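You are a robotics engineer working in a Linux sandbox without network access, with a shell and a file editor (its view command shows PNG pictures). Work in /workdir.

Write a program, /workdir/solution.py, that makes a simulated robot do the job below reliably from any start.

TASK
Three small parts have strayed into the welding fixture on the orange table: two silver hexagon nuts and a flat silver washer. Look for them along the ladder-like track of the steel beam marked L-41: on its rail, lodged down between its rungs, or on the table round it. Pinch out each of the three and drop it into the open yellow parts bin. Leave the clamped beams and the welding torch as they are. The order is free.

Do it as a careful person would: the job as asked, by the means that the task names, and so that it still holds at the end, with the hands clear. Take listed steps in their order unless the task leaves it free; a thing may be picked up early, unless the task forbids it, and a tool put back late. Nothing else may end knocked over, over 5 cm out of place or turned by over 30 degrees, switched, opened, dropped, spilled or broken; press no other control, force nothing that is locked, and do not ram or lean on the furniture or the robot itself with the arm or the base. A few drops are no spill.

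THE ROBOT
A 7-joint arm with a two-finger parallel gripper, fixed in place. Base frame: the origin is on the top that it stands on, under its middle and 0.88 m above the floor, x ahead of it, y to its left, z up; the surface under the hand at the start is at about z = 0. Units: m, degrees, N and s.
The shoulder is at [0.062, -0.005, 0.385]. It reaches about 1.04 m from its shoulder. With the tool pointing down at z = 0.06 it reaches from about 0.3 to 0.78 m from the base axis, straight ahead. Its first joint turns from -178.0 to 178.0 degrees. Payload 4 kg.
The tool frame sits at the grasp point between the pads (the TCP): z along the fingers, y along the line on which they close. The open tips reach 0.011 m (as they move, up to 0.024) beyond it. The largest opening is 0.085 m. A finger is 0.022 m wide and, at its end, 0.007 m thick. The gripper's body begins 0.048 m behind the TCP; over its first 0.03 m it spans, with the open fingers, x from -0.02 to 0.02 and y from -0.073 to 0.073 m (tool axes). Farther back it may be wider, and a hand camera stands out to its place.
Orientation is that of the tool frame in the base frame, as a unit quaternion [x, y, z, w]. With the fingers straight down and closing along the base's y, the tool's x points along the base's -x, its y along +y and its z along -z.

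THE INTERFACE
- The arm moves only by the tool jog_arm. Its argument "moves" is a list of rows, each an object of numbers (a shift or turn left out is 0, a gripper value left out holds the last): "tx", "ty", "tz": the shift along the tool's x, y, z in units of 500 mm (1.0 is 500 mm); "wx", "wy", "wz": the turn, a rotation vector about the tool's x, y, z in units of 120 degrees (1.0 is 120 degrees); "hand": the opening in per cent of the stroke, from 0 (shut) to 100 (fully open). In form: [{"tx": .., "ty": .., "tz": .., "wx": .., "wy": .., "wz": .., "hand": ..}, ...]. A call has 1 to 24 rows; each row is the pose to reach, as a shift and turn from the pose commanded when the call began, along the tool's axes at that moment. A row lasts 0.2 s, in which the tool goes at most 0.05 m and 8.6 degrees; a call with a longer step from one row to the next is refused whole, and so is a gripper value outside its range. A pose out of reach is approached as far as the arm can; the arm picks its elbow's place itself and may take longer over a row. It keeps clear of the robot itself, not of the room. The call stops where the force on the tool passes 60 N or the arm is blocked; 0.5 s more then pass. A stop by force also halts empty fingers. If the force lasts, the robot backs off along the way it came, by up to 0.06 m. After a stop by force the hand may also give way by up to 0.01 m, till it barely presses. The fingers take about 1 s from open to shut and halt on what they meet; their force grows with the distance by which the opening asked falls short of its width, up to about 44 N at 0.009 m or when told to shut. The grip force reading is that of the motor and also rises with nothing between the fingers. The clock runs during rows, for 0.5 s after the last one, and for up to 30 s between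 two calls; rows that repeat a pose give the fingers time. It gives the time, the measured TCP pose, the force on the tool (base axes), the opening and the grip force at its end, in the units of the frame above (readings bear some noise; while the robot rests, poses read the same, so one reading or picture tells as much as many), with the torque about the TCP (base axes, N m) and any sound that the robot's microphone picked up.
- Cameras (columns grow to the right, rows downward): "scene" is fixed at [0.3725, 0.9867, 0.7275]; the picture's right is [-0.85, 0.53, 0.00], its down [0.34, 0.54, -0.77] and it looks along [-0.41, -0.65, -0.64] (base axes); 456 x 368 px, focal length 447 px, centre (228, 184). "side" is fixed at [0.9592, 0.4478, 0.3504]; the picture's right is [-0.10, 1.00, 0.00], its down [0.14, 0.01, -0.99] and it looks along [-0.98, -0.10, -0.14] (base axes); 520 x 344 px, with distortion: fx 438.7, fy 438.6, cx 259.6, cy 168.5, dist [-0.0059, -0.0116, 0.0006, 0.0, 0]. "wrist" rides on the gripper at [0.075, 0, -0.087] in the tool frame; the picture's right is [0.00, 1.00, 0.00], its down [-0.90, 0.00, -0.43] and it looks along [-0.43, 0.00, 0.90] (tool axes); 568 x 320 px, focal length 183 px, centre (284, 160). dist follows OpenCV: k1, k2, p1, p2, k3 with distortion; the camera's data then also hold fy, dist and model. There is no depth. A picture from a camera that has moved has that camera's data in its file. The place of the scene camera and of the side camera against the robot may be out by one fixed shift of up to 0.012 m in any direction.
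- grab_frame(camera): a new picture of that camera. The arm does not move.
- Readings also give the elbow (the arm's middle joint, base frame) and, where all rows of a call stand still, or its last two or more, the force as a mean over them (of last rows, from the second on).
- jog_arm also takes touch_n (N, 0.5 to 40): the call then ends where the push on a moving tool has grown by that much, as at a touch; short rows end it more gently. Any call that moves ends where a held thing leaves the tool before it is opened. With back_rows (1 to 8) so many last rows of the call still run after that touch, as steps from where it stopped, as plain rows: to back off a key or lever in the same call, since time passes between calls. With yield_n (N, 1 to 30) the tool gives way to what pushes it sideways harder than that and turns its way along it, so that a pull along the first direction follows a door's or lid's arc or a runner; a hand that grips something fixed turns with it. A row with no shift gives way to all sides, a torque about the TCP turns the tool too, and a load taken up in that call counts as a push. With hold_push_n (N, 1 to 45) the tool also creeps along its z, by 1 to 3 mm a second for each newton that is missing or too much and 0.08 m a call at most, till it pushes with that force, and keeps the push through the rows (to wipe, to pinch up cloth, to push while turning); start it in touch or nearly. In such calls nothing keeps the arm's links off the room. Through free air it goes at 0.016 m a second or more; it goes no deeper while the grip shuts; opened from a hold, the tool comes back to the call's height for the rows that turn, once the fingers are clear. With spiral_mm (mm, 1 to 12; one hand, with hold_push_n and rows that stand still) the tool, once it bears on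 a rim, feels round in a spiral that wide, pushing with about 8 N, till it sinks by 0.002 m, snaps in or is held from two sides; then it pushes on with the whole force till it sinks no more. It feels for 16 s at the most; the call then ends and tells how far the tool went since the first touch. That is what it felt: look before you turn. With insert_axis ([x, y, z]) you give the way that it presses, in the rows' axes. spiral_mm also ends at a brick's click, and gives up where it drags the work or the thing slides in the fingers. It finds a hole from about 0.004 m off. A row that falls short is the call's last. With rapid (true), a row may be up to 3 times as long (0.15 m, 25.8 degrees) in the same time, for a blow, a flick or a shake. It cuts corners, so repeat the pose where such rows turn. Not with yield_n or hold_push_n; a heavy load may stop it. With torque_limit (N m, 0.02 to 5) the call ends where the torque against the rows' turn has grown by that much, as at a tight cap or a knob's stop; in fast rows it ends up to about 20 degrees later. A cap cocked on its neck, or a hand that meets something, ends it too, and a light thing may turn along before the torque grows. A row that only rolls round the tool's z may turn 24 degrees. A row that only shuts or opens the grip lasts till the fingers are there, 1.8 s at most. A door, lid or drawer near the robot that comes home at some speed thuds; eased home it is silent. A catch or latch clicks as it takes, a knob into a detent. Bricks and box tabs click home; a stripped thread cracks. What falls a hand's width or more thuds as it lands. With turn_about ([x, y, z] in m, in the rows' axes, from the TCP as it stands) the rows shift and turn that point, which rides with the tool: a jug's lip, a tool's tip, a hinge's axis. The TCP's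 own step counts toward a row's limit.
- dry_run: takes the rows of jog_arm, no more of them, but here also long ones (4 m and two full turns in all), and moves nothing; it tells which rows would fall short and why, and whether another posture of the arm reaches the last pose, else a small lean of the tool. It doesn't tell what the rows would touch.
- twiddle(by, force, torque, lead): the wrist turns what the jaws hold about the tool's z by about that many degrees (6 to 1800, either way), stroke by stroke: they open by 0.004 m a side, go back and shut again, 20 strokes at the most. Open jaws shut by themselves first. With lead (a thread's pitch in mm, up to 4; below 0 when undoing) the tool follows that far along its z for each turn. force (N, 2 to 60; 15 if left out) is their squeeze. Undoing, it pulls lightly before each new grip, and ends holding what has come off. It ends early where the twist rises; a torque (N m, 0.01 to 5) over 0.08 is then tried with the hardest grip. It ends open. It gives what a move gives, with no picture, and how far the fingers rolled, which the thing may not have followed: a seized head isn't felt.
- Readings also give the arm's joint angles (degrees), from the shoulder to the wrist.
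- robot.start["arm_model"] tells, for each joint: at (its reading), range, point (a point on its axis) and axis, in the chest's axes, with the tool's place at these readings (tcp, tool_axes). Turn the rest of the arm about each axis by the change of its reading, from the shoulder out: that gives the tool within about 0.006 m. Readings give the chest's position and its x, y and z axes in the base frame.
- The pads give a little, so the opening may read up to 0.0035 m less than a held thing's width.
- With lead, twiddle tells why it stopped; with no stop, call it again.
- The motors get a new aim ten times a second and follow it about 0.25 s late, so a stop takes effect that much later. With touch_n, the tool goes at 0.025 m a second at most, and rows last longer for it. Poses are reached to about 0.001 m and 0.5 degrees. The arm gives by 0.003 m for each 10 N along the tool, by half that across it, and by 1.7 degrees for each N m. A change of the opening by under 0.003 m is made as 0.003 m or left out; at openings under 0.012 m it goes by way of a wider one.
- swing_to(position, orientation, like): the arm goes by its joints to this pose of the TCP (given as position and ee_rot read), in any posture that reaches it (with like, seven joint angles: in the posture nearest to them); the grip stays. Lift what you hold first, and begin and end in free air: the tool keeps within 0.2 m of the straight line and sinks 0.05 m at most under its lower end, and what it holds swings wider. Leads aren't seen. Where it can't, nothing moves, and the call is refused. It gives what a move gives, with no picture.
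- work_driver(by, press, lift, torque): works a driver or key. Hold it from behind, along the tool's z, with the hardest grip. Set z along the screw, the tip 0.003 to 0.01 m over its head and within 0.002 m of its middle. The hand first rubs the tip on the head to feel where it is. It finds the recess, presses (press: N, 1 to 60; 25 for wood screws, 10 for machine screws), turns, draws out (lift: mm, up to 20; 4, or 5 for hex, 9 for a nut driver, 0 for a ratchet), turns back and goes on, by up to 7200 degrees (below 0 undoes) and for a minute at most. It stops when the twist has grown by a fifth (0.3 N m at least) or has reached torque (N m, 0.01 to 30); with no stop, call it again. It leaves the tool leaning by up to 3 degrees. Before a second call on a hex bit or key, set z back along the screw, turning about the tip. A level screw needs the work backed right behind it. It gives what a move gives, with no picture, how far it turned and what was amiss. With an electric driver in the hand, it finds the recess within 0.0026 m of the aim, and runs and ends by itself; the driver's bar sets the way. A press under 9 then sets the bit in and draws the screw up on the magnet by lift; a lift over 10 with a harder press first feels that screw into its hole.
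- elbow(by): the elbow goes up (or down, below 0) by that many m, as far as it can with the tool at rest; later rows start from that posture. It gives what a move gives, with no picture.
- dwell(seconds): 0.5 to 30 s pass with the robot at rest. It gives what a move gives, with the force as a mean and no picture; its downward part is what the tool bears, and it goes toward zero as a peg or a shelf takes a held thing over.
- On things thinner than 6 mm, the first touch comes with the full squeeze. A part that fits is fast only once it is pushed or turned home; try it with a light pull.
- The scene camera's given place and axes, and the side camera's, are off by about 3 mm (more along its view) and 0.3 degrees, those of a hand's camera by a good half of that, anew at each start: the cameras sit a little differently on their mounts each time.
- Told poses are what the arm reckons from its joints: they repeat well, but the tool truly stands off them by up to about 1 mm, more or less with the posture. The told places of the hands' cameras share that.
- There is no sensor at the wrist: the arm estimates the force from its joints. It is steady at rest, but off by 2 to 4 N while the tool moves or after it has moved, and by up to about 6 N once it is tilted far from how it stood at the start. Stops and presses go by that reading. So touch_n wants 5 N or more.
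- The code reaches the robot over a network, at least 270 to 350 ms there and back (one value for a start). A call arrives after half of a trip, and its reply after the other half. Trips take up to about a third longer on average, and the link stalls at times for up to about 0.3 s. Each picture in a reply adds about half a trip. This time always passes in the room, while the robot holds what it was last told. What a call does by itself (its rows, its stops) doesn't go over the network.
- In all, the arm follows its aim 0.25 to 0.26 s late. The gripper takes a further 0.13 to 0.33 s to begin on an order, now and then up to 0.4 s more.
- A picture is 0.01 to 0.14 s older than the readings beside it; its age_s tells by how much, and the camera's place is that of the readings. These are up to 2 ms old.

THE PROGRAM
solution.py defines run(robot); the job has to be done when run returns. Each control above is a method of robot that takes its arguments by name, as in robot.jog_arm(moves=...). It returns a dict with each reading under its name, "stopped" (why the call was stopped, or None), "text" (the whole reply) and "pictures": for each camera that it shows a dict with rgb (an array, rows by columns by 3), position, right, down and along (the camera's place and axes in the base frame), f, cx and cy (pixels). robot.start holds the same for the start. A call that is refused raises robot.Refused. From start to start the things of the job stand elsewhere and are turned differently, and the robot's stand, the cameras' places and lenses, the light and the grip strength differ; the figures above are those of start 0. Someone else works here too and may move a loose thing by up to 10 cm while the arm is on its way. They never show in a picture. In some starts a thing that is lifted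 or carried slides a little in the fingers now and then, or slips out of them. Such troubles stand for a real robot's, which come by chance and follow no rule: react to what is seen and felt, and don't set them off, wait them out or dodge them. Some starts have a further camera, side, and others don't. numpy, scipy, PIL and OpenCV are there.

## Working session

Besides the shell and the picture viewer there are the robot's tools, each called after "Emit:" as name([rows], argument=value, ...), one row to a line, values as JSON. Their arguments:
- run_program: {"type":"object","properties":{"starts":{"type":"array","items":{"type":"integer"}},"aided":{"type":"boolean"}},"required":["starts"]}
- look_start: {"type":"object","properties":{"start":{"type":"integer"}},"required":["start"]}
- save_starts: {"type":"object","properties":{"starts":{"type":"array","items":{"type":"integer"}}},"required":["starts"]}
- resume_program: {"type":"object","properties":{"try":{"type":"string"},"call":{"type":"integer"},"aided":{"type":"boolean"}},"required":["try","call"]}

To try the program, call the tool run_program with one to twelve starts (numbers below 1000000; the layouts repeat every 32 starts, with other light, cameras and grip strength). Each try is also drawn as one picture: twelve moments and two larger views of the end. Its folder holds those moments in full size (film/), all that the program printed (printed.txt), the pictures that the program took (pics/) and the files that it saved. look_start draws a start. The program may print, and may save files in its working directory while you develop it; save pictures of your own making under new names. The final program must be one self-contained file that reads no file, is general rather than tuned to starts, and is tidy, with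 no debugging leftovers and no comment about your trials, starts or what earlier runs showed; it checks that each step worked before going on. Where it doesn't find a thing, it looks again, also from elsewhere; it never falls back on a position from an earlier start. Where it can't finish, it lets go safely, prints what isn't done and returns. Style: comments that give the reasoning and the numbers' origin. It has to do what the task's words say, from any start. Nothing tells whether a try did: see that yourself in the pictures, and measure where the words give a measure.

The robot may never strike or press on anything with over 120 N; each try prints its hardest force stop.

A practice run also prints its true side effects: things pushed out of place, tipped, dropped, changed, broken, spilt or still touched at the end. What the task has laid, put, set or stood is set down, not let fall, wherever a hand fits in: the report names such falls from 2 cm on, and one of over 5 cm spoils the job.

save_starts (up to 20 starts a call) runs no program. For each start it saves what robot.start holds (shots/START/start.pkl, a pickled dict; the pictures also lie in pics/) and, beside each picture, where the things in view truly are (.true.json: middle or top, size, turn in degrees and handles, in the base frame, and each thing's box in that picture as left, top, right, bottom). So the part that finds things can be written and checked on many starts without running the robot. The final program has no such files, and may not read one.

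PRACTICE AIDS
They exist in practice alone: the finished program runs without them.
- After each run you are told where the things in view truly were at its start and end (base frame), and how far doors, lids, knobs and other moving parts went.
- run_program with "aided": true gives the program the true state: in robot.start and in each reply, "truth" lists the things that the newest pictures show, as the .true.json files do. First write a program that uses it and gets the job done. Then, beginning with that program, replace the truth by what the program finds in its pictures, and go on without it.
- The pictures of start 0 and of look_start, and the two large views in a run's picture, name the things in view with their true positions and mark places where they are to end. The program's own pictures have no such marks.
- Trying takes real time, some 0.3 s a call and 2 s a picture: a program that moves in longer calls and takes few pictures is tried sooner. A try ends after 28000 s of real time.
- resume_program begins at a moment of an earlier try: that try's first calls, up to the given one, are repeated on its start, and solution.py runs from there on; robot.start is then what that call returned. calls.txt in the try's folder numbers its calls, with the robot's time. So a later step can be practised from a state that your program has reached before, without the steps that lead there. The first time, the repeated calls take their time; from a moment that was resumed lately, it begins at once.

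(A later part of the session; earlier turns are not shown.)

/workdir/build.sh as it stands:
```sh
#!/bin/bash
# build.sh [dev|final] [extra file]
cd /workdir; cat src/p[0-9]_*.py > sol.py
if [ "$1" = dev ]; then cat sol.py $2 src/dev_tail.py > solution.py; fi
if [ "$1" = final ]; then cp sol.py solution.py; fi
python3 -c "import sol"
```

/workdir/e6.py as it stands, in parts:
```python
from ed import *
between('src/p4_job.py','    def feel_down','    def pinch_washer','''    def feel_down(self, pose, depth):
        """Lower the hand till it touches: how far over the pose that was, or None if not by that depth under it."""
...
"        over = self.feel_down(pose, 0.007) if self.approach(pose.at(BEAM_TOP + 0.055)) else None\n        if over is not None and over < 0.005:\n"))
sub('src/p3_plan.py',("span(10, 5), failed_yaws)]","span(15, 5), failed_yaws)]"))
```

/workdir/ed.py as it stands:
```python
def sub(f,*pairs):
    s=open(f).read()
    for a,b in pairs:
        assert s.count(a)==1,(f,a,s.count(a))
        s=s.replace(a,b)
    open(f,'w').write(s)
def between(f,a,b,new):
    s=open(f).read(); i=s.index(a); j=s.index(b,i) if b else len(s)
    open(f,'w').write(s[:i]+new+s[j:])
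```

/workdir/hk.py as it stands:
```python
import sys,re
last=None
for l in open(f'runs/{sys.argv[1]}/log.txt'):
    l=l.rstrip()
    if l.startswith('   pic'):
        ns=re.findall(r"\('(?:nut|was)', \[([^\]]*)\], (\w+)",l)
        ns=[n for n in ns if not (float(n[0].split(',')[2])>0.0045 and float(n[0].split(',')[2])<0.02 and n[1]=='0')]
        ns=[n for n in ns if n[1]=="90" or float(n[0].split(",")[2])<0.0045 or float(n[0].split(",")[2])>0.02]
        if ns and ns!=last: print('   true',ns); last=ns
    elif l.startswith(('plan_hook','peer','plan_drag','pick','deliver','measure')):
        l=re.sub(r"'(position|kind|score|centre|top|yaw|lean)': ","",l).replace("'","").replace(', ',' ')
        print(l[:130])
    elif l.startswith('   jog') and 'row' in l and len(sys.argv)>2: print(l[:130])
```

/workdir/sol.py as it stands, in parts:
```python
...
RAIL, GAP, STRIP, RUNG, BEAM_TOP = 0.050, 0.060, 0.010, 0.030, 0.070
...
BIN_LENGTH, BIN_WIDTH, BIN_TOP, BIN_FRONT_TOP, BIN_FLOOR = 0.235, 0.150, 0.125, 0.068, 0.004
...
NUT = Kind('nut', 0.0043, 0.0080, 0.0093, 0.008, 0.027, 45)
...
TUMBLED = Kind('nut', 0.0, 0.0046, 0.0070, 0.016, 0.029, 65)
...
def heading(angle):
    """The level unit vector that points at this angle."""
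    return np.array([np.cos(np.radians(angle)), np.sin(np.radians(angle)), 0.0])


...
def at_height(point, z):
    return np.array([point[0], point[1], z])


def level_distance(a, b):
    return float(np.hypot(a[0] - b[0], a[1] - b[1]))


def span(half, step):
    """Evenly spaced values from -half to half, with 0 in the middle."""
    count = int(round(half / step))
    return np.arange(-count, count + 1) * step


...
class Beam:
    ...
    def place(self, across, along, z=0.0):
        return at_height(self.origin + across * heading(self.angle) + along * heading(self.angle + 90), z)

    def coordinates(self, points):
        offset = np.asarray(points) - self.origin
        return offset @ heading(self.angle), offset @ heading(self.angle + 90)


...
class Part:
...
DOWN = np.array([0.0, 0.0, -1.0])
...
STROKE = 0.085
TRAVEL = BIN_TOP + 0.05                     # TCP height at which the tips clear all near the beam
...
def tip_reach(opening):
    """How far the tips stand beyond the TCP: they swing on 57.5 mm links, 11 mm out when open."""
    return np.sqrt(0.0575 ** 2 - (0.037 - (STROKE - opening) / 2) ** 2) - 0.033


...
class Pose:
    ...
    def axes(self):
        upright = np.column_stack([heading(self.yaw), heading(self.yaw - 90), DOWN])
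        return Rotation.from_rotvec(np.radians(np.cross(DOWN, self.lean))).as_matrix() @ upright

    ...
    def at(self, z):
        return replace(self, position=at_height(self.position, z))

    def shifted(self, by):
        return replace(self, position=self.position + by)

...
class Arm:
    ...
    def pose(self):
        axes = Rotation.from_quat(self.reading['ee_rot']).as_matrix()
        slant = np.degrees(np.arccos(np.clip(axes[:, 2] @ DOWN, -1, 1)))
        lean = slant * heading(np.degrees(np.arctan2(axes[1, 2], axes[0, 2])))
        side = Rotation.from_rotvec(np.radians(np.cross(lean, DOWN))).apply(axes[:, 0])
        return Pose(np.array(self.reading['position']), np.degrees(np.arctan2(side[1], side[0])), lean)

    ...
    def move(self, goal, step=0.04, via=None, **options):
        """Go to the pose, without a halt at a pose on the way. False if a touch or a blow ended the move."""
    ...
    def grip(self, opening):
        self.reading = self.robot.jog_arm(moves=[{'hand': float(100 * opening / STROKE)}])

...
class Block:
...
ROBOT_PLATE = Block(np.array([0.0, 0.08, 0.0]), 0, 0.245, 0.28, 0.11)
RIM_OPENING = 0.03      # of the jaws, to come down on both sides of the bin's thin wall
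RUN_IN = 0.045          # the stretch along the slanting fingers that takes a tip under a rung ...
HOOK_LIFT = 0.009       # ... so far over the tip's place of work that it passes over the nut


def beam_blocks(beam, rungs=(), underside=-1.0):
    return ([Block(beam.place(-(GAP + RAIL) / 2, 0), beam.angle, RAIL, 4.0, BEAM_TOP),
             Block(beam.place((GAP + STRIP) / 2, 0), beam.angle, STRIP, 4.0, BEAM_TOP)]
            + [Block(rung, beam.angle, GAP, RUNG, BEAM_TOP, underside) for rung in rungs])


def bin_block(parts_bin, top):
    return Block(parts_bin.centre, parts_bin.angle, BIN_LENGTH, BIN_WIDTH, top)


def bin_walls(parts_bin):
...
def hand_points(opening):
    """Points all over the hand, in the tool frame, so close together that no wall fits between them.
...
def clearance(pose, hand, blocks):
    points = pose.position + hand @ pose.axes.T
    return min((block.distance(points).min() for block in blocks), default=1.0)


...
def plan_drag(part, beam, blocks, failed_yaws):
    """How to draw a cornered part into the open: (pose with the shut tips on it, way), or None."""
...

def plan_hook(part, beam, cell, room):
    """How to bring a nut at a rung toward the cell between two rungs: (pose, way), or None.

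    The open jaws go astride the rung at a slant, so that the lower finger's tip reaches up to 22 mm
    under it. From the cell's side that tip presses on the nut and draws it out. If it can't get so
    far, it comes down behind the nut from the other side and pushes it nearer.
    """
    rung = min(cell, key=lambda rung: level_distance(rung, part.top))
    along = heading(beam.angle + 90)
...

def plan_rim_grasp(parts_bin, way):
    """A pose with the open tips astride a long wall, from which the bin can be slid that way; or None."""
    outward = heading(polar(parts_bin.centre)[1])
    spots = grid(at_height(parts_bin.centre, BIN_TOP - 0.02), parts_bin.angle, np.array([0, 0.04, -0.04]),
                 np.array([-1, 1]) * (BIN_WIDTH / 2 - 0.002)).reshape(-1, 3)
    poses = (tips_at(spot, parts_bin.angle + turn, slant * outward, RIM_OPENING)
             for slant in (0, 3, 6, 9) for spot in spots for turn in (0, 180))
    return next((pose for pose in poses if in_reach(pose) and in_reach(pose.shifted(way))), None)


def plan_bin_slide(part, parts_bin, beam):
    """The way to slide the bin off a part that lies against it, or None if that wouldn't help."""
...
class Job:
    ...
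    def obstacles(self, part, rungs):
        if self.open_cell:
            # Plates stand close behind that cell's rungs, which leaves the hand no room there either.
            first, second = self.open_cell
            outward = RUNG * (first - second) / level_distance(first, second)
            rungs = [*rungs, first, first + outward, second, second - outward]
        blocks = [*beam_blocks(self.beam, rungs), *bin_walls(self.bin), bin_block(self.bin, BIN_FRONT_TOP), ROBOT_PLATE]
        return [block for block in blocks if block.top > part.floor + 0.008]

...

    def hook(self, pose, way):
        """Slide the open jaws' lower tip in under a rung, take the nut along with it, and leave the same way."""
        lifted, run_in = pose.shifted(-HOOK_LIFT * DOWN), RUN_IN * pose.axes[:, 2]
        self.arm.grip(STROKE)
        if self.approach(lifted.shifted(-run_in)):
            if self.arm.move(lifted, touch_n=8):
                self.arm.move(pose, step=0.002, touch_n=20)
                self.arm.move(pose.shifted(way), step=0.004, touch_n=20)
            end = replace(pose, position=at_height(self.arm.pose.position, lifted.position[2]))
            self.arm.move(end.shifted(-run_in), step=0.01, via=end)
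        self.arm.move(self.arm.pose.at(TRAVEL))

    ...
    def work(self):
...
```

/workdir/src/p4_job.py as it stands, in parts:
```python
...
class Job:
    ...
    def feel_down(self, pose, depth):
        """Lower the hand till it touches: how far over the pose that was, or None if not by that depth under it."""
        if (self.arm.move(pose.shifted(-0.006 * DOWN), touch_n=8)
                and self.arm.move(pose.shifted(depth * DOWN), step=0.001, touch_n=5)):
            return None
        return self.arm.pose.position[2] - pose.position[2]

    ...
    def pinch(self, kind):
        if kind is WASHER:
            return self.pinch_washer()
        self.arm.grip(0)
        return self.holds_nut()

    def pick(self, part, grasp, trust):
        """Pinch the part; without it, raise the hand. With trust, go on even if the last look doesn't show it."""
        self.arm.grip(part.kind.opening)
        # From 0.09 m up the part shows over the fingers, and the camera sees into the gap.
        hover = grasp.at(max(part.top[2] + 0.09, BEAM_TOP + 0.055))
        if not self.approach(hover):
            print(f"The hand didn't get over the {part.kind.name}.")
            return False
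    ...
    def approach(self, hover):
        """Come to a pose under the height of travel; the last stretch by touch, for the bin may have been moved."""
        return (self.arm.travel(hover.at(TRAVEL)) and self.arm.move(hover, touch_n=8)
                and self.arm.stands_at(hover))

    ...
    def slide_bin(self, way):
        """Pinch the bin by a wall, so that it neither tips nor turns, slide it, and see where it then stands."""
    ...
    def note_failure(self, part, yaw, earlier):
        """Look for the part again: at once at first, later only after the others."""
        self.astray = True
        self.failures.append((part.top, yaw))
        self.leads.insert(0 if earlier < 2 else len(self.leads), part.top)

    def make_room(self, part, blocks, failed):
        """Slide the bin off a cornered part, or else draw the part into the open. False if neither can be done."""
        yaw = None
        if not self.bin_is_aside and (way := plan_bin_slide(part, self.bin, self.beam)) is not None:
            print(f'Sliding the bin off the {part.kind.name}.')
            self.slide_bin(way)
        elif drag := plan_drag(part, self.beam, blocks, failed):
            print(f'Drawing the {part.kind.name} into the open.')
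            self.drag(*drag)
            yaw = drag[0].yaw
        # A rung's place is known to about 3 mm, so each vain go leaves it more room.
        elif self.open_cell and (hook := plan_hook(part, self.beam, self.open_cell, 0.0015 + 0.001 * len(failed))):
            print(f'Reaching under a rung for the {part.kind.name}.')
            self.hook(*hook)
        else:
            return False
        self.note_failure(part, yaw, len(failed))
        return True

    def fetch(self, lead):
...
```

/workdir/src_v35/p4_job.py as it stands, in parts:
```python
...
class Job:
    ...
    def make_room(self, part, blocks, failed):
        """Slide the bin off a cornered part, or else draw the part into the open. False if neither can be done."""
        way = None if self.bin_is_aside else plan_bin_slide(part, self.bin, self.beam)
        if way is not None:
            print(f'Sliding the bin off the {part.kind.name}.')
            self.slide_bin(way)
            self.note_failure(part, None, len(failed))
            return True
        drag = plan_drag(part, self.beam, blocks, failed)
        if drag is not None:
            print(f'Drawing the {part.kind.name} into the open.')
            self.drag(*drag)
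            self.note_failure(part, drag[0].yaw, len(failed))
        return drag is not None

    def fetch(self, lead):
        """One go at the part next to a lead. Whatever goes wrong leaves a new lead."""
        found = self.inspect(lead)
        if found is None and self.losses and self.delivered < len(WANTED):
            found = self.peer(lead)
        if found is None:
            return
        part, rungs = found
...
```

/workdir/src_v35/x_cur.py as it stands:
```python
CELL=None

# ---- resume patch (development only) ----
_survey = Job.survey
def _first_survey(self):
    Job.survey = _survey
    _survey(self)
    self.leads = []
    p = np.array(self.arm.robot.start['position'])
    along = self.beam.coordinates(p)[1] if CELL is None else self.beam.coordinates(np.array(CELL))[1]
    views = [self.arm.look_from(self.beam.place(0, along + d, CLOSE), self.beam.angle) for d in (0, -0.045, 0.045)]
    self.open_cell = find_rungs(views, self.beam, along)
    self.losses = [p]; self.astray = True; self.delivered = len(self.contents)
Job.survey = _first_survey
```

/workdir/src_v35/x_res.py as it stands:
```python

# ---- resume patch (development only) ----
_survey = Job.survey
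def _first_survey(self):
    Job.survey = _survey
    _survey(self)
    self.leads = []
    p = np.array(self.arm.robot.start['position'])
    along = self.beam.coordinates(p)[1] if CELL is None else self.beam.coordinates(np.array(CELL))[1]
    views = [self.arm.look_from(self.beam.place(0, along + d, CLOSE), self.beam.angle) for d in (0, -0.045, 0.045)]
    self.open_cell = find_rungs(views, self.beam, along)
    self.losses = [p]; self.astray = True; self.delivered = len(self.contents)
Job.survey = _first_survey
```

```bash
cd /workdir && cat src/p1_see.py; cat ed.py; ls runs | tail -20
```

```text
# ---------------------------------------------------------------------------------------------
# Seeing. Every search lays a grid on a level plane of the room and reads a picture there, so
# that shapes have their true size whatever the camera's place.
# ---------------------------------------------------------------------------------------------

# Where the hand, at any opening, may stand in the wrist camera's picture (column, row).
HAND_OUTLINE = np.array([(186, 173), (382, 173), (492, 236), (568, 296), (568, 320), (0, 320),
                         (0, 296), (76, 236)])


class View:
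    """One picture and its camera. For the wrist camera, also the tool's axes and the camera's shift."""

    def __init__(self, picture, tool_axes=None, shift=None):
        rgb = np.array(picture['rgb'], np.float32)
        if tool_axes is not None:
            rgb[cv2.fillPoly(np.zeros(rgb.shape[:2], np.uint8), [HAND_OUTLINE], 1) > 0] = np.nan
        _, green, blue = rgb.transpose(2, 0, 1)
        # The orange table and the yellow bin have little blue in them, bare metal has much.
        self.metal = np.ascontiguousarray(blue)
        self.yellow = green - 0.5 * blue
        self.tool_axes, self.shift = tool_axes, shift
        self.told = np.array(picture['position'], float)
        self.axes = np.array([picture['right'], picture['down'], picture['along']], float)
        self.focal = picture['f']
        self.centre = np.array([picture['cx'], picture['cy']]) - 0.5

    @property
    def origin(self):
        """All wrist views share one shift, so measuring it puts the earlier ones right as well."""
        return self.told if self.shift is None else self.told + self.tool_axes @ self.shift

    def read(self, channel, points):
        """The channel's values at a grid of points; NaN where the picture doesn't show them."""
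        local = (points - self.origin) @ self.axes.T
        pixels = self.centre + self.focal * local[..., :2] / np.maximum(local[..., 2:], 1e-3)
        pixels = np.clip(pixels, -10, 10000).astype(np.float32)
        return cv2.remap(channel, pixels, None, cv2.INTER_LINEAR, borderValue=np.nan)

    def greyness(self, points):
        """Blue over green, in per cent: under 45 on the table, 50 on the bin, 100 on steel, lit or shaded."""
        blue = self.read(self.metal, points)
        return 100 * blue / (self.read(self.yellow, points) + 0.5 * blue + 1)

    def slide(self, point, z):
        """The point at height z on the line of sight through the given one."""
        return self.origin + (point - self.origin) * (z - self.origin[2]) / (point[2] - self.origin[2])


def step_up(values, axis, reach, cap):
    """How much the values rise across each place, capped so that no short stretch decides."""
    rise = np.roll(values, -reach, axis) - np.roll(values, reach, axis)
    return np.nan_to_num(np.clip(rise / cap, -1, 1))


@dataclass
class Bin:
    centre: np.ndarray
    angle: float      # from the low front toward the back
    score: float


def yellowest_spot(view):
    """Where, within the arm's range, something of the bin's size is yellowest."""
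    step = 0.01
    points = grid((0, 0, 0.7 * BIN_TOP), 0, span(1.0, step), span(1.0, step))
    yellow = np.nan_to_num(view.read(view.yellow - 0.5 * view.metal, points))
    yellow = ndimage.uniform_filter(yellow, round(0.12 / step))
    radius = np.linalg.norm(points[..., :2], axis=-1)
    return points[peak(np.where((radius > 0.25) & (radius < 0.95), yellow, np.nan))]


def fit_bin(views, near, within, angles):
    """Fit the bin's outline to the edges where the yellow ends. A score of 1 is the whole outline."""
    step = 0.0025
    half = (round(BIN_LENGTH / 2 / step), round(BIN_WIDTH / 2 / step))
    # The four walls: the grid's axis across each, its side of the middle, and its height.
    walls = ((0, -1, BIN_FRONT_TOP), (0, 1, BIN_TOP), (1, -1, BIN_TOP), (1, 1, BIN_TOP))
    offsets = span(within + BIN_LENGTH / 2 + 4 * step, step)
    middles = np.meshgrid(offsets, offsets, indexing='ij')
    allowed = np.hypot(*middles) <= within

    def wall_edge(plane, axis, side):
        # Two widths of step, so that a wall a few millimetres off still counts for half.
        fall = -side * (step_up(plane, axis, 1, 25) + step_up(plane, axis, 3, 25)) / 2
        return np.roll(ndimage.uniform_filter1d(fall, 2 * half[1 - axis], 1 - axis), -side * half[axis], axis)

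    best = Bin(np.array(near), 0.0, -np.inf)
    for angle in angles:
        points = grid(at_height(near, 0), angle, offsets, offsets)
        score = 0
        for view in views:
            planes = {z: view.read(view.yellow, points + [0, 0, z]) for z in (0, BIN_FRONT_TOP, BIN_TOP)}
            for axis, side, top in walls:
                rim, foot = wall_edge(planes[top], axis, side), wall_edge(planes[0], axis, side)
                # A camera outside a wall sees the yellow end at its foot, and its rim only faintly.
                camera = (view.origin - near) @ heading(angle + 90 * axis)
                outside = side * (camera - middles[axis]) > half[axis] * step
                score = score + np.where(outside, np.maximum(rim, foot), rim) / (4 * len(views))
        index = peak(np.where(allowed, score, np.nan))
        if score[index] > best.score:
            best = Bin(points[index], float(angle), float(score[index]))
    return best


@dataclass
class Beam:
    origin: np.ndarray    # a point under the middle line of the gap
    angle: float          # the way across it, from the wide rail toward the thin strip
    score: float

    def place(self, across, along, z=0.0):
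        return at_height(self.origin + across * heading(self.angle) + along * heading(self.angle + 90), z)

    def coordinates(self, points):
        offset = np.asarray(points) - self.origin
        return offset @ heading(self.angle), offset @ heading(self.angle + 90)


def fit_beam(views, near, angles, within, length, step):
    """Find the four long edges of the rail and the strip. A score of 1 is all four throughout."""
    edges = ((-GAP / 2 - RAIL, 1), (-GAP / 2, -1), (GAP / 2, 1), (GAP / 2 + STRIP, -1))
    across = span(within + GAP + RAIL, step)
    best = Beam(np.array(near), 0.0, -np.inf)
    for angle in angles:
        points = grid(at_height(near, BEAM_TOP), angle, across, span(length / 2, 0.005))
        rise = np.mean([step_up(view.read(view.metal, points), 0, round(0.002 / step), 40).mean(axis=1)
                        for view in views], axis=0)
        found = np.array([sign * np.roll(rise, -round(edge / step)) for edge, sign in edges])
        # The weakest edge counts for half, or the rail alone would pass for the whole ladder.
        score = np.where(abs(across) <= within, (found.mean(axis=0) + found.min(axis=0)) / 2, np.nan)
        index, = peak(score)
        if score[index] > best.score:
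            best = Beam(at_height(near + across[index] * heading(angle), 0), float(angle), float(score[index]))
    return best


def find_rungs(views, beam, along):
    """The middle of the next rung on either side of a place in the gap.

    Seen from inside a cell, a rung's dark side ends where its light top begins. Read at the height
    of the rungs, that edge lies at the same place in every view; the plates lower down shift.
    """
    step = 0.001
    rungs = []
    for way in (-1, 1):
        distances = np.arange(0, 0.2, step)
        points = grid(beam.place(0, along, BEAM_TOP), beam.angle + way * 90, distances, span(0.02, 0.004))
        profiles = np.array([np.median(view.read(view.metal, points), axis=1) for view in views])
        rises = np.nan_to_num(np.roll(profiles, -2, 1) - np.roll(profiles, 2, 1))
        rise = ndimage.maximum_filter1d(rises, 3, axis=1).min(axis=0)
        for index in np.flatnonzero(rise[5:-5] > 15) + 5:       # the profiles' ends wrap round
            index += np.argmax(rises.sum(axis=0)[index:index + 5])
            top = profiles[:, index + 3:index + round(RUNG / step) - 5]
            if top.size and np.all(np.isnan(top) | (top > profiles[:, index - 3, None] + 10)):
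                rungs.append(beam.place(0, along + way * (distances[index] + RUNG / 2)))
                break
    return rungs


def part_scores(view, kind, points):
    """How well a part of this kind, with the middle of its top at each point, explains the picture.

    A ring's score is the lesser of two contrasts in grey levels: the top face against the hole, and
    the top face against its surroundings. Both must hold nearly all the way round, which scuffs,
    welds and edges don't manage. A top without a hole must stand out all the way round, as the
    bolts and the plates' ends don't.
    """
    def circle(radius, count=12):
        return np.array([view.read(view.metal, points + radius * heading(angle))
                         for angle in np.arange(count) * 360 / count])

    if not kind.hole:
        return circle(kind.inner / 2, 6).mean(axis=0) - circle(kind.outer + 0.002, 24).max(axis=0)
    hole = circle(0.4 * kind.hole, 4).mean(axis=0)
    face, around = circle((kind.hole + kind.inner) / 2), circle(kind.outer + 0.002)
    score = np.minimum(np.sort(face - around, axis=0)[2], np.sort(face, axis=0)[1] - hole)
    return np.where(np.isnan(around).any(axis=0), np.nan, score)


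def fit_part(view, kind, near, within):
    """The best fit within that distance of a point, at the point's height: (score, middle)."""
    offsets = span(within, 0.0005)
    points = grid(near, 0, offsets, offsets)
    scores = np.nan_to_num(part_scores(view, kind, points))
    index = peak(scores)
    if scores[index] <= 0:
        return 0.0, near
    # The score has a flat top, so the middle of that top is truer than its highest point.
    weights = np.maximum(scores - 0.6 * scores[index], 0)
    weights[np.linalg.norm(points - points[index], axis=-1) > 0.005] = 0
    return float(scores[index]), np.tensordot(weights, points, 2) / weights.sum()


@dataclass
class Part:
    kind: Kind
    top: np.ndarray   # the middle of its top face
    score: float

    @property
    def floor(self):
        return self.top[2] - self.kind.height


def spot_parts(view, kinds, within):
    """Parts under the camera, best first. One picture leaves their height, and so their kind, open."""
    step = 0.0012
    found = []
    for kind in kinds:
        for floor in (0.0, BEAM_TOP):
            points = grid(at_height(view.origin, floor + kind.height), 0, span(within, step), span(within, step))
            scores = np.nan_to_num(part_scores(view, kind, points))
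            best = (scores == ndimage.maximum_filter(scores, 15)) & (scores > kind.contrast)
            found += [Part(kind, top, float(score)) for top, score in zip(points[best], scores[best])]
    return sorted(found, key=lambda part: -part.score)


def cross_sights(views, points):
    """Where lines of sight meet: (point, shift of the camera in the tool's x and y, worst miss).

    The shift shows only between views with the hand turned differently; else it comes out as 0.
    """
    rows, sides = [], []
    for view, point in zip(views, points):
        way = (point - view.origin) / np.linalg.norm(point - view.origin)
        square = np.eye(3) - np.outer(way, way)
        rows.append(np.hstack([square, -square @ view.tool_axes[:, :2]]))
        sides.append(square @ view.origin)
    # A sight is good to about 0.3 mm and the camera's mount to 2 mm: hence the pull toward no shift.
    pull = np.hstack([np.zeros((2, 3)), 0.15 * np.eye(2)])
    answer = np.linalg.lstsq(np.vstack(rows + [pull]), np.hstack(sides + [0, 0]), rcond=None)[0]
    miss = max(np.linalg.norm(row @ answer - side) for row, side in zip(rows, sides))
    return answer[:3], answer[3:], miss


def measure(views, first, kinds):
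    """Follow a part from the first view into the others: (part, camera shift, views that show it), or None."""
    def fits(kind, near, within):
        found = {view: fit_part(view, kind, near, within) for view in views}
        # Half a ring doesn't pass for a ring, but half a flat does, and its middle is then off.
        least = max(kind.contrast, 0 if kind.hole else 0.7 * max(score for score, _ in found.values()))
        return {view: fit for view, fit in found.items() if fit[0] > least}

    def total(found):
        return sum(score for score, _ in found.values())

    def meeting(found):
        return cross_sights(list(found), [middle for _, middle in found.values()])

    # Try the heights along the first line of sight. 12 mm takes in the camera's shift, which
    # counts twice when the hand is turned round.
    found = max((fits(kind, views[0].slide(first, floor + kind.height), 0.012)
                 for kind in kinds for floor in np.arange(0, BEAM_TOP + 0.01, 0.0175)), key=total)
    if len(found) < 2:
        return None
    # With the height known, the size tells the kind.
    top, _, _ = meeting(found)
    kind, found = max(((kind, fits(kind, top, 0.008)) for kind in kinds), key=lambda pair: total(pair[1]))
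    if len(found) < 2:
        return None
    top, shift, miss = meeting(found)
    if miss > 0.0015 or not -0.01 < top[2] - kind.height < BEAM_TOP + 0.015:
        return None
    return Part(kind, top, total(found) / len(found)), shift, list(found)


def patches_of(mask, points):
    """The grid's points in each connected piece of a mask."""
    labels, count = ndimage.label(mask)
    return [points[labels == label] for label in range(1, count + 1)]


def spot_in_gap(views, beam, along):
    """Nuts on the table in the gap or under the strip, from slanting views in which the beam hides much.

    A place is empty if any view shows the table through it, so its least greyness counts. A nut then
    stands out from most of a circle round it by 30 to 60, and the ends of plates by about 20.
    """
    across, ahead = span(GAP, 0.001), span(0.15, 0.001)
    points = grid(beam.place(0, along, NUT.height - 0.001), beam.angle, across, ahead)
    grey = np.nan_to_num(np.fmin.reduce([view.greyness(points) for view in views]), nan=90).clip(0, 90)
    radius = np.hypot(*np.mgrid[-14:15, -14:15]).round()        # in mm, as the grid is
    disc = (radius <= 7) / np.sum(radius <= 7)
    scores = ndimage.convolve(grey, disc) - ndimage.percentile_filter(grey, 70, footprint=radius == 14)
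    searched = np.outer((across > -GAP / 2) & (across < GAP / 2 + STRIP), abs(ahead) < 0.13)
    found = []
    for patch in patches_of(searched & (scores > 24), points):
        middle = at_height(patch.mean(axis=0), NUT.height)
        # One that lies flat shows its ring from some side.
        kind = NUT if max(fit_part(view, NUT, middle, 0.004)[0] for view in views) > NUT.contrast else TUMBLED
        found.append(Part(kind, at_height(middle, kind.height), len(patch)))
    return found


def parts_in_bin(view, parts_bin):
    """Where grey patches lie on the bin's yellow floor. Parts that touch make one patch."""
    step = 0.001
    points = grid(at_height(parts_bin.centre, BIN_FLOOR + 0.004), parts_bin.angle,
                  span(BIN_LENGTH / 2 - 0.008, step), span(BIN_WIDTH / 2 - 0.006, step))
    # Glare takes the bin's floor up to 90, but evenly, so a part must also stand out from 4 cm round it.
    ratio = np.clip(np.nan_to_num(view.greyness(points)), 0, 200).astype(np.uint8)
    grey = (ratio > 80) & (ratio > cv2.medianBlur(ratio, 41) + 8)
    patches = patches_of(ndimage.binary_closing(grey, iterations=2), points)
    return [patch.mean(axis=0) for patch in patches if len(patch) > 40]     # a nut on its side is 130 mm2

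def sub(f,*pairs):
    s=open(f).read()
    for a,b in pairs:
        assert s.count(a)==1,(f,a,s.count(a))
        s=s.replace(a,b)
    open(f,'w').write(s)
def between(f,a,b,new):
    s=open(f).read(); i=s.index(a); j=s.index(b,i) if b else len(s)
    open(f,'w').write(s[:i]+new+s[j:])
033_start10
034_start28
035_start76
035_start77
035_start78
035_start79
035_start80
035_start81
035_start82
035_start83
035_start84
035_start85
035_start86
035_start87
036_start79
037_start83
038_start79
039_start83
040_start83
041_start79
```

```bash
cd /workdir && cp -r src src_v41 && cat > /tmp/e.py <<'E'
from ed import *
sub('src/p4_job.py',
("""        self.arm.grip(0)
        over = self.feel_down(pose, 0.007) if self.approach(pose.at(BEAM_TOP + 0.055)) else None
        if over is not None and over < 0.005:
            pressed = pose.at(self.arm.pose.position[2] - 0.002)      # the arm gives 3 mm for 10 N
            self.arm.move(pressed)
            self.arm.move(pressed.shifted(way), step=0.004, touch_n=20)
        self.arm.move(self.arm.pose.at(TRAVEL))
""",
"""        self.arm.grip(0)
        if self.approach(pose.at(BEAM_TOP + 0.055)):
            # Slanting fingers are so soft that their touch may go unfelt; they press enough all the same.
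            over = self.feel_down(pose, 0.007)
            if over is None or over < 0.005:
                pressed = pose.at(self.arm.pose.position[2] - (0 if over is None else 0.002))     # 3 mm is 10 N
                self.arm.move(pressed)
                self.arm.move(pressed.shifted(way), step=0.004, touch_n=20)
        self.arm.move(self.arm.pose.at(TRAVEL))
"""),
("""        yaw = None
        if not self.bin_is_aside and (way := plan_bin_slide(part, self.bin, self.beam)) is not None:
            print(f'Sliding the bin off the {part.kind.name}.')
            self.slide_bin(way)
        elif drag := plan_drag(part, self.beam, blocks, failed):
            print(f'Drawing the {part.kind.name} into the open.')
            self.drag(*drag)
            yaw = drag[0].yaw
        # A rung's place is known to about 3 mm, so each vain go leaves it more room.
        elif self.open_cell and (hook := plan_hook(part, self.beam, self.open_cell, 0.0015 + 0.001 * len(failed))):
            print(f'Reaching under a rung for the {part.kind.name}.')
            self.hook(*hook)
        else:
            return False
        self.note_failure(part, yaw, len(failed))
        return True
""",
"""        way = None if self.bin_is_aside else plan_bin_slide(part, self.bin, self.beam)
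        drag = plan_drag(part, self.beam, blocks, failed)
        # A rung's place is known to about 3 mm, so each vain go leaves it more room.
        hook = self.open_cell and plan_hook(part, self.beam, self.open_cell, 0.0015 + 0.001 * len(failed))
        yaw = None
        if way is not None:
            print(f'Sliding the bin off the {part.kind.name}.')
            self.slide_bin(way)
        elif drag and not (hook and len(failed) % 2):       # where one of the two fails, the other gets a turn
            print(f'Drawing the {part.kind.name} into the open.')
            self.drag(*drag)
            yaw = drag[0].yaw
        elif hook:
            print(f'Reaching under a rung for the {part.kind.name}.')
            self.hook(*hook)
        else:
            return False
        self.note_failure(part, yaw, len(failed))
        return True
"""))
E
PYTHONPATH=. python3 /tmp/e.py && python3 hk.py 041_start79 | tail -60
```

```text
measure [{nut [-0.0132 0.6861 0.0106] 112.0076} [-0.0002 -0.0005] [. . . .]] 0.1s
   true [('0.22, 0.479, 0.008', '90')]
peer [{nut [0.2196 0.4804 0.016] 37} []] 14.4s
plan_drag None 15.4s
plan_hook [{[0.2278 0.4632 0.0382] 180.0 [-10.0 -33.0 -0.0]} [-0.0 -0.012 -0.0]] 0.9s
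   true [('0.22, 0.473, 0.008', '90')]
peer [{nut [0.2207 0.4733 0.016] 30} []] 16.9s
plan_drag None 15.1s
plan_hook [{[0.2297 0.4934 0.0538] 180.0 [-10.0 47.0 0.0]} [-0.0 -0.03 -0.0]] 0.5s
peer [{nut [0.2208 0.4743 0.016] 14} []] 17.8s
plan_drag None 14.6s
plan_hook [{[0.2311 0.4618 0.0425] 180.0 [-5.0 -40.0 -0.0]} [-0.0 -0.012 -0.0]] 0.9s
   true [('0.22, 0.466, 0.008', '90')]
peer [{nut [0.2214 0.4657 0.016] 62} []] 16.8s
plan_drag None 14.1s
plan_hook [{[0.2304 0.4918 0.0538] 180.0 [-10.0 47.0 0.0]} [-0.0 -0.03 -0.0]] 0.1s
peer [{nut [0.2213 0.4662 0.016] 63} []] 15.0s
plan_drag None 14.9s
plan_hook [{[0.2303 0.4892 0.0538] 180.0 [-10.0 47.0 0.0]} [-0.0 -0.03 -0.0]] 0.2s
   true [('0.22, 0.461, 0.008', '90')]
peer [{nut [0.2208 0.4611 0.016] 89} []] 17.2s
plan_drag None 15.4s
plan_hook [{[0.2271 0.4921 0.0509] 180.0 [-5.0 40.0 0.0]} [-0.0 -0.03 -0.0]] 0.1s
peer [{nut [0.2206 0.4611 0.016] 82} []] 14.8s
plan_drag None 15.0s
plan_hook [{[0.2296 0.4871 0.0538] 180.0 [-10.0 47.0 0.0]} [-0.0 -0.03 -0.0]] 0.1s
   true [('0.219, 0.454, 0.008', '90')]
measure None 0.0s
peer [{nut [0.2196 0.4548 0.016] 81} []] 15.4s
plan_drag None 15.8s
plan_hook [{[0.2259 0.4858 0.0509] 180.0 [-5.0 40.0 0.0]} [-0.0 -0.03 -0.0]] 0.1s
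   true [('0.221, 0.448, 0.008', '90')]
measure [{nut [0.2214 0.4472 0.0216] 184.8481} [0.0 0.0] [. .]] 0.0s
peer [{nut [0.22 0.4485 0.016] 92} []] 15.5s
plan_drag [{[0.227 0.4347 0.0413] 0.0 [-10.0 35.0 -0.0]} [0.0091 -0.0338 0.0]] 13.2s
measure [{nut [0.221 0.4477 0.0211] 172.1916} [0.0 -0.0] [. .]] 0.0s
peer [{nut [0.2201 0.4483 0.016] 100} []] 17.7s
plan_drag [{[0.2271 0.4345 0.0413] 180.0 [-10.0 35.0 0.0]} [0.0091 -0.0338 0.0]] 13.8s
   true [('0.221, 0.449, 0.008', '90')]
measure [{nut [0.2207 0.4487 0.0238] 163.3796} [0.0 -0.0] [. .]] 0.0s
peer [{nut [0.2195 0.4504 0.016] 75} []] 15.5s
plan_drag None 15.1s
plan_hook [{[0.2298 0.4815 0.0505] 180.0 [-5.0 40.0 0.0]} [-0.0 -0.03 -0.0]] 0.1s
   true [('0.22, 0.443, 0.008', '90')]
measure [{nut [0.2207 0.4434 0.0157] 191.4478} [0.0 0.0] [. .]] 0.1s
peer [{nut [0.2186 0.4438 0.016] 76} []] 16.7s
plan_drag [{[0.2298 0.4351 0.0417] -5.0 [-11.8925 36.1742 -0.0]} [0.01 -0.0173 0.0]] 4.7s
measure [{nut [0.2198 0.4432 0.0163] 201.6884} [-0.0 -0.0] [. .]] 0.0s
peer [{nut [0.2188 0.4432 0.016] 97} []] 16.0s
plan_drag [{[0.227 0.4347 0.0417] 175.0 [-11.8925 36.1742 0.0]} [0.0141 -0.0141 0.0]] 4.6s
```

```bash
cd /workdir && (echo "CELL=(0.235,0.40,0); MAXGOES=24"; cat src/x_res.py) > src/x_cur.py; ./build.sh dev src/x_cur.py
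```

```text
(no output)
```

Emit:
resume_program(try="035_start79", call=85, aided=true)

```text
start 79: the program ran to its end; ended at 783 s after 260 calls; force stops 0; side effects: none; picture: runs/042_start79/film.png
truly, at the start (base frame, m): nut middle [0.235, 0.4, 0.004], turned -90.0 degrees; parts bin middle [0.031, 0.637, 0.063], turned 173.0 degrees; nut middle [0.202, 0.565, 0.074], turned -90.0 degrees; washer middle [0.192, 0.265, 0.071], turned -90.0 degrees; steel beam workpiece middle [0.221, 0.415, 0.045], turned -90.0 degrees; side pusher pad middle [0.307, 0.165, 0.05], slid to 0.001 (shut -0.022, open 0.003); side pusher pad middle [0.307, 0.625, 0.05], slid to 0.001 (shut -0.022, open 0.003); steel beam workpiece middle [0.571, 0.415, 0.045], turned -90.0 degrees
truly, at the end (base frame, m): nut middle [0.221, 0.472, 0.008], turned -65.0 degrees; parts bin middle [0.031, 0.637, 0.063], turned 173.0 degrees; nut middle [-0.013, 0.686, 0.008], turned -115.0 degrees; washer middle [0.031, 0.637, 0.005], turned -97.0 degrees; steel beam workpiece middle [0.221, 0.415, 0.045], turned -90.0 degrees; steel beam workpiece middle [0.571, 0.415, 0.045], turned -90.0 degrees; side pusher pad middle [0.307, 0.165, 0.05], slid to 0.001 (shut -0.022, open 0.003); side pusher pad middle [0.307, 0.625, 0.05], slid to 0.001 (shut -0.022, open 0.003); welding torch middle [0.369, -0.013, 0.016], turned -50.0 degrees
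truly, parts that move: side pusher pad slides from -22 (shut) to 3 (open) mm: 1 at the start, 1 to 1 on the way, 1 at the end; toggle clamp arm turns from -3 (shut) to 78 (open) degrees: -0.1 at the start, -0.1 to -0.1 on the way, -0.1 at the end; clamp piston rod slides from -4 (shut) to 50 (open) mm: -0.1 at the start, -0.1 to -0.1 on the way, -0.1 at the end; toggle clamp arm turns from -3 (shut) to 78 (open) degrees: -0.1 at the start, -0.1 to -0.1 on the way, -0.1 at the end; toggle clamp arm turns from -3 (shut) to 78 (open) degrees: -0.1 at the start, -0.1 to -0.1 on the way, -0.1 at the end; side pusher valve lever turns from -50 (shut) to 50 (open) degrees: 50 at the start, 50 to 50 on the way, 50 at the end; welding torch trigger slides from 0 (shut) to 4 (open) mm: -0 at the start, -0 to -0 on the way, -0 at the end
shift [-0.0001 -0.0005 -0.0014]
Reaching under a rung for the nut.
Reaching under a rung for the nut.
Reaching under a rung for the nut.
Reaching under a rung for the nut.
The hand has no room at the nut.
Reaching under a rung for the nut.
Reaching under a rung for the nut.
The hand has no room at the nut.
The hand has no room at the nut.
Not done: only 2 of the three parts are known to be in the bin.
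```

```bash
cd /workdir && python3 hk.py 042_start79 v | tail -60
```

```text
measure [{nut [-0.0131 0.6861 0.0106] 115.5107} [-0.0001 -0.0005] [. . . .]] 0.1s
   true [('0.22, 0.479, 0.008', '90')]
peer [{nut [0.2198 0.4804 0.016] 36} []] 15.0s
plan_drag None 14.7s
plan_hook [{[0.228 0.4632 0.0382] 180.25 [-9.8559 -33.0433 -0.0]} [0.0001 -0.012 -0.0]] 0.9s
   true [('0.22, 0.471, 0.008', '90')]
peer [{nut [0.2201 0.473 0.016] 3} []] 15.4s
plan_drag None 14.9s
plan_hook [{[0.229 0.4931 0.0538] 180.25 [-10.205 46.9559 0.0]} [0.0001 -0.03 -0.0]] 0.5s
   jog 80 2 {'touch_n': 8}  t 345.3 [0.2329, 0.4784, 0.0743] F [-1.6, -1.6, -1.4] 0.085 0.3 [28, 66, -28, 124, 32, -32, 113] ose n
peer [{nut [0.2212 0.4717 0.016] 37} []] 16.5s
plan_drag None 15.1s
plan_hook [{[0.2331 0.4915 0.0547] 180.25 [-0.2051 46.9996 0.0]} [0.0001 -0.03 -0.0]] 0.8s
   jog 105 2 {'touch_n': 8}  t 415.2 [0.2331, 0.479, 0.0743] F [-1.5, 0.4, -0.7] 0.085 0.1 [43, 62, -16, 130, 22, -49, 114] ose no
peer [{nut [0.2213 0.4713 0.016] 31} []] 17.2s
plan_drag None 14.5s
plan_hook [{[0.2333 0.4591 0.0433] 180.25 [0.1745 -39.9996 0.0]} [0.0001 -0.012 -0.0]] 1.0s
   true [('0.221, 0.472, 0.008', '90')]
peer [{nut [0.2213 0.4733 0.016] 2} []] 12.8s
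plan_drag None 14.9s
plan_hook None 1.1s
peer [{nut [0.2231 0.471 0.016] 33} []] 14.6s
plan_drag None 15.2s
plan_hook [{[0.2351 0.4588 0.0433] 180.25 [0.1745 -39.9996 0.0]} [0.0001 -0.012 -0.0]] 1.1s
peer [{nut [0.223 0.4729 0.016] 33} []] 14.3s
plan_drag None 14.5s
plan_hook [{[0.2351 0.4607 0.0433] 180.25 [0.1745 -39.9996 0.0]} [0.0001 -0.012 -0.0]] 1.0s
peer [{nut [0.223 0.473 0.016] 18} []] 15.6s
plan_drag None 14.7s
plan_hook None 1.1s
peer [{nut [0.2221 0.4728 0.016] 32} []] 17.1s
plan_drag None 14.4s
plan_hook None 1.1s
```

```bash
cd /workdir && grep -h "find_rungs" runs/04[0-2]_*/log.txt runs/035_start7[6-9]/log.txt runs/035_start8[0-7]/log.txt | cut -c1-120; grep -n "jog \(7[7-9]\|8[0-2]\) " runs/042_start79/log.txt | cut -c1-260; for s in 76 77 78 79 80 81 82 83 84 85 86 87; do grep -o "nut middle \[[^]]*, 0.004\]" runs/035_start$s/*.txt | head -1; done
```

```text
find_rungs [[0.2407, 0.301, 0.0], [0.2407, 0.472, 0.0]] 0.0s
find_rungs [[0.2407, 0.3028, 0.0], [0.2407, 0.4728, 0.0]] 0.0s
find_rungs [[0.2407, 0.3018, 0.0], [0.2407, 0.4718, 0.0]] 0.0s
find_rungs [[0.2401, 0.301, 0.0], [0.2401, 0.472, 0.0]] 0.0s
find_rungs [[0.2405, 0.301, 0.0], [0.2398, 0.472, 0.0]] 0.0s
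102:   jog 77 1 {} 85.0 t 334.6 [0.36, 0.3756, 0.1834] F [-1.1, 0.3, -0.9] 0.085 0.2 [46, 38, -8, 97, 7, 45, 33]  
103:   jog 78 18 {}  t 338.9 [0.2359, 0.4598, 0.1746] F [-0.8, -1.4, 0.3] 0.085 0.1 [18, 51, -39, 129, 37, -21, 104]  
104:   jog 79 3 {'touch_n': 8}  t 343.0 [0.2367, 0.4609, 0.0929] F [-2.6, -1.6, 1.3] 0.085 0.0 [24, 63, -30, 127, 34, -32, 113]  
105:   jog 80 2 {'touch_n': 8}  t 345.3 [0.2329, 0.4784, 0.0743] F [-1.6, -1.6, -1.4] 0.085 0.3 [28, 66, -28, 124, 32, -32, 113] ose now lies on the row's line, as far along as the tool got 
106:   jog 81 7 {}  t 347.6 [0.2398, 0.447, 0.0934] F [-1.2, 1.5, -2.8] 0.085 0.1 [22, 64, -29, 128, 38, -33, 113]  
107:   jog 82 3 {}  t 349.1 [0.2394, 0.4467, 0.1747] F [-2.0, -0.4, -1.3] 0.085 0.1 [16, 52, -38, 130, 40, -23, 104]  grep: runs/035_start7[6-9]/log.txt: No such file or directory
grep: runs/035_start8[0-7]/log.txt: No such file or directory
```

```bash
cd /workdir && cat > /tmp/e.py <<'E'
from ed import *
sub('src/p3_plan.py',
("""RUN_IN = 0.045          # the stretch along the slanting fingers that takes a tip under a rung ...
HOOK_LIFT = 0.009       # ... so far over the tip's place of work that it passes over the nut
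""","""RUN_IN = 0.045          # the stretch along the slanting fingers that takes a tip under a rung
"""),
("""def beam_blocks(beam, rungs=(), underside=-1.0):
    return ([Block(beam.place(-(GAP + RAIL) / 2, 0), beam.angle, RAIL, 4.0, BEAM_TOP),
             Block(beam.place((GAP + STRIP) / 2, 0), beam.angle, STRIP, 4.0, BEAM_TOP)]
            + [Block(rung, beam.angle, GAP, RUNG, BEAM_TOP, underside) for rung in rungs])
""","""def beam_blocks(beam):
    return [Block(beam.place(-(GAP + RAIL) / 2, 0), beam.angle, RAIL, 4.0, BEAM_TOP),
            Block(beam.place((GAP + STRIP) / 2, 0), beam.angle, STRIP, 4.0, BEAM_TOP)]


def rung_blocks(beam, rungs, underside=-1.0):
    return [Block(rung, beam.angle, GAP, RUNG, BEAM_TOP, underside) for rung in rungs]
"""))
between('src/p3_plan.py','def plan_hook(','def plan_rim_grasp(','''def plan_hook(part, beam, cell, wanted_room):
    """How to bring a nut at a rung toward the cell between two rungs: (pose, way, lift), or None.

    The open jaws go astride the rung at a slant, so that the lower finger's tip reaches under it.
    The tip comes and goes by lift over its place of work.
    """
    rung = min(cell, key=lambda rung: level_distance(rung, part.top))
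    along = heading(beam.angle + 90)
    home = along * np.sign((np.mean(cell, axis=0) - rung) @ along)
    if abs((part.top - rung) @ home) > 0.06 or abs(beam.coordinates(part.top)[0]) > GAP / 2 or part.floor > 0.01:
        return None
    hand, nut = hand_points(STROKE), Block(part.top, beam.angle, 2 * NUT.outer, 2 * NUT.outer, part.top[2])
    solid, hollow = rung_blocks(beam, cell), rung_blocks(beam, cell, BEAM_TOP - RUNG)

    def clear(poses, blocks, room):
        return all(clearance(pose, hand, blocks) > room for pose in poses)

    # Best is to reach past the nut from the cell's side and rake it out with the finger's back.
    behind = at_height(part.top, 0.003) - NUT.outer * home
    aims = [(0, behind - 2 * NUT.outer * home, home, 0.0)]
    # Else press on it and draw it. One open finger is too soft to be felt touching, so the tip goes to
    # a fixed 5 mm under the nut's top; twice that would tip the nut up. It may stop short of the middle.
    aims += [(2 + 0.15 * short ** 2, at_height(part.top + short / 1000 * home, part.kind.height - 0.005), home, 0.009)
             for short in (0, 3, 6)]
    # Else come down behind it from the rung's other side and push it nearer.
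    aims.append((5, behind - NUT.outer * home, -home, 0.0))
    # A tilt takes the tip to the foot of the rail or the strip.
    options = [(cost + 0.15 * (39 - length) + 0.03 * (47 - slant) + 0.3 * abs(tilt) + 0.04 * aside ** 2,
                Pose(point, yaw, tilt * heading(beam.angle) - slant * side), aside / 1000, length / 1000 * home, lift)
               for (cost, point, side, lift), length, slant, tilt, aside, yaw in product(
                   aims, range(15, 40, 6), range(19, 48, 7), span(10, 5), span(12, 4), (beam.angle, beam.angle + 180))]
    options.sort(key=lambda option: option[0])
    for room, (_, aimed, aside, way, lift) in product((wanted_room, 0.0015), options):
        x, y, z = aimed.axes.T
        pose = aimed.shifted(aside * x + np.copysign(STROKE / 2 + 0.007, y[2]) * y - tip_reach(STROKE) * z)
        lifted = [end.shifted(-lift * DOWN) for end in (pose, pose.shifted(way))]
        inside, outside = [pose, pose.shifted(way), *lifted], [end.shifted(-RUN_IN * z) for end in lifted]
        run_in = [lifted[0].shifted(-back * z) for back in np.linspace(0, RUN_IN, 4)]
        if (clear(inside, beam_blocks(beam), 0.0015) and clear(inside, hollow, room) and clear(outside, solid, room)
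                and (lift or clear(run_in, [nut], 0.0)) and all(map(in_reach, inside + outside))):
            return pose, way, lift
    return None


''')
sub('src/p4_job.py',
("""        blocks = [*beam_blocks(self.beam, rungs), *bin_walls(self.bin), bin_block(self.bin, BIN_FRONT_TOP), ROBOT_PLATE]
""","""        blocks = [*beam_blocks(self.beam), *rung_blocks(self.beam, rungs), *bin_walls(self.bin),
                  bin_block(self.bin, BIN_FRONT_TOP), ROBOT_PLATE]
"""),
("def hook(self, pose, way):","def hook(self, pose, way, lift):"),
("pose.shifted(-HOOK_LIFT * DOWN), RUN_IN","pose.shifted(-lift * DOWN), RUN_IN"),
("plan_hook(part, self.beam, self.open_cell, 0.0015 + 0.001 * len(failed))","plan_hook(part, self.beam, self.open_cell, 0.003 + 0.0005 * len(failed))"),
)
E
PYTHONPATH=. python3 /tmp/e.py && ./build.sh && cat > /tmp/t.py <<'E'
from sol import *
import time
beam=Beam(np.array([0.242,0.4,0]),0,1); cell=[np.array([0.242,0.302,0]),np.array([0.242,0.472,0])]
for kind in (NUT,TUMBLED):
  for x in (0.221,0.242):
    for y in (0.49,0.48,0.472,0.465,0.458,0.45,0.443,0.435,0.425,0.30,0.31,0.325):
        t=time.time(); p=Part(kind,np.array([x,y,kind.height]),1)
        h=plan_hook(p,beam,cell,0.003)
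        print(kind.height,x,y,None if h is None else (h[0].position.round(3).tolist(),h[0].lean.round(0)[:2].tolist(),round(h[1][1],3),h[2]),'%.1f'%(time.time()-t))
E
PYTHONPATH=. python3 /tmp/t.py
```

```text
Traceback (most recent call last):
  File "/tmp/t.py", line 1, in <module>
    from sol import *
  File "/workdir/sol.py", line 6, in <module>
    import cv2
ModuleNotFoundError: No module named 'cv2'
```

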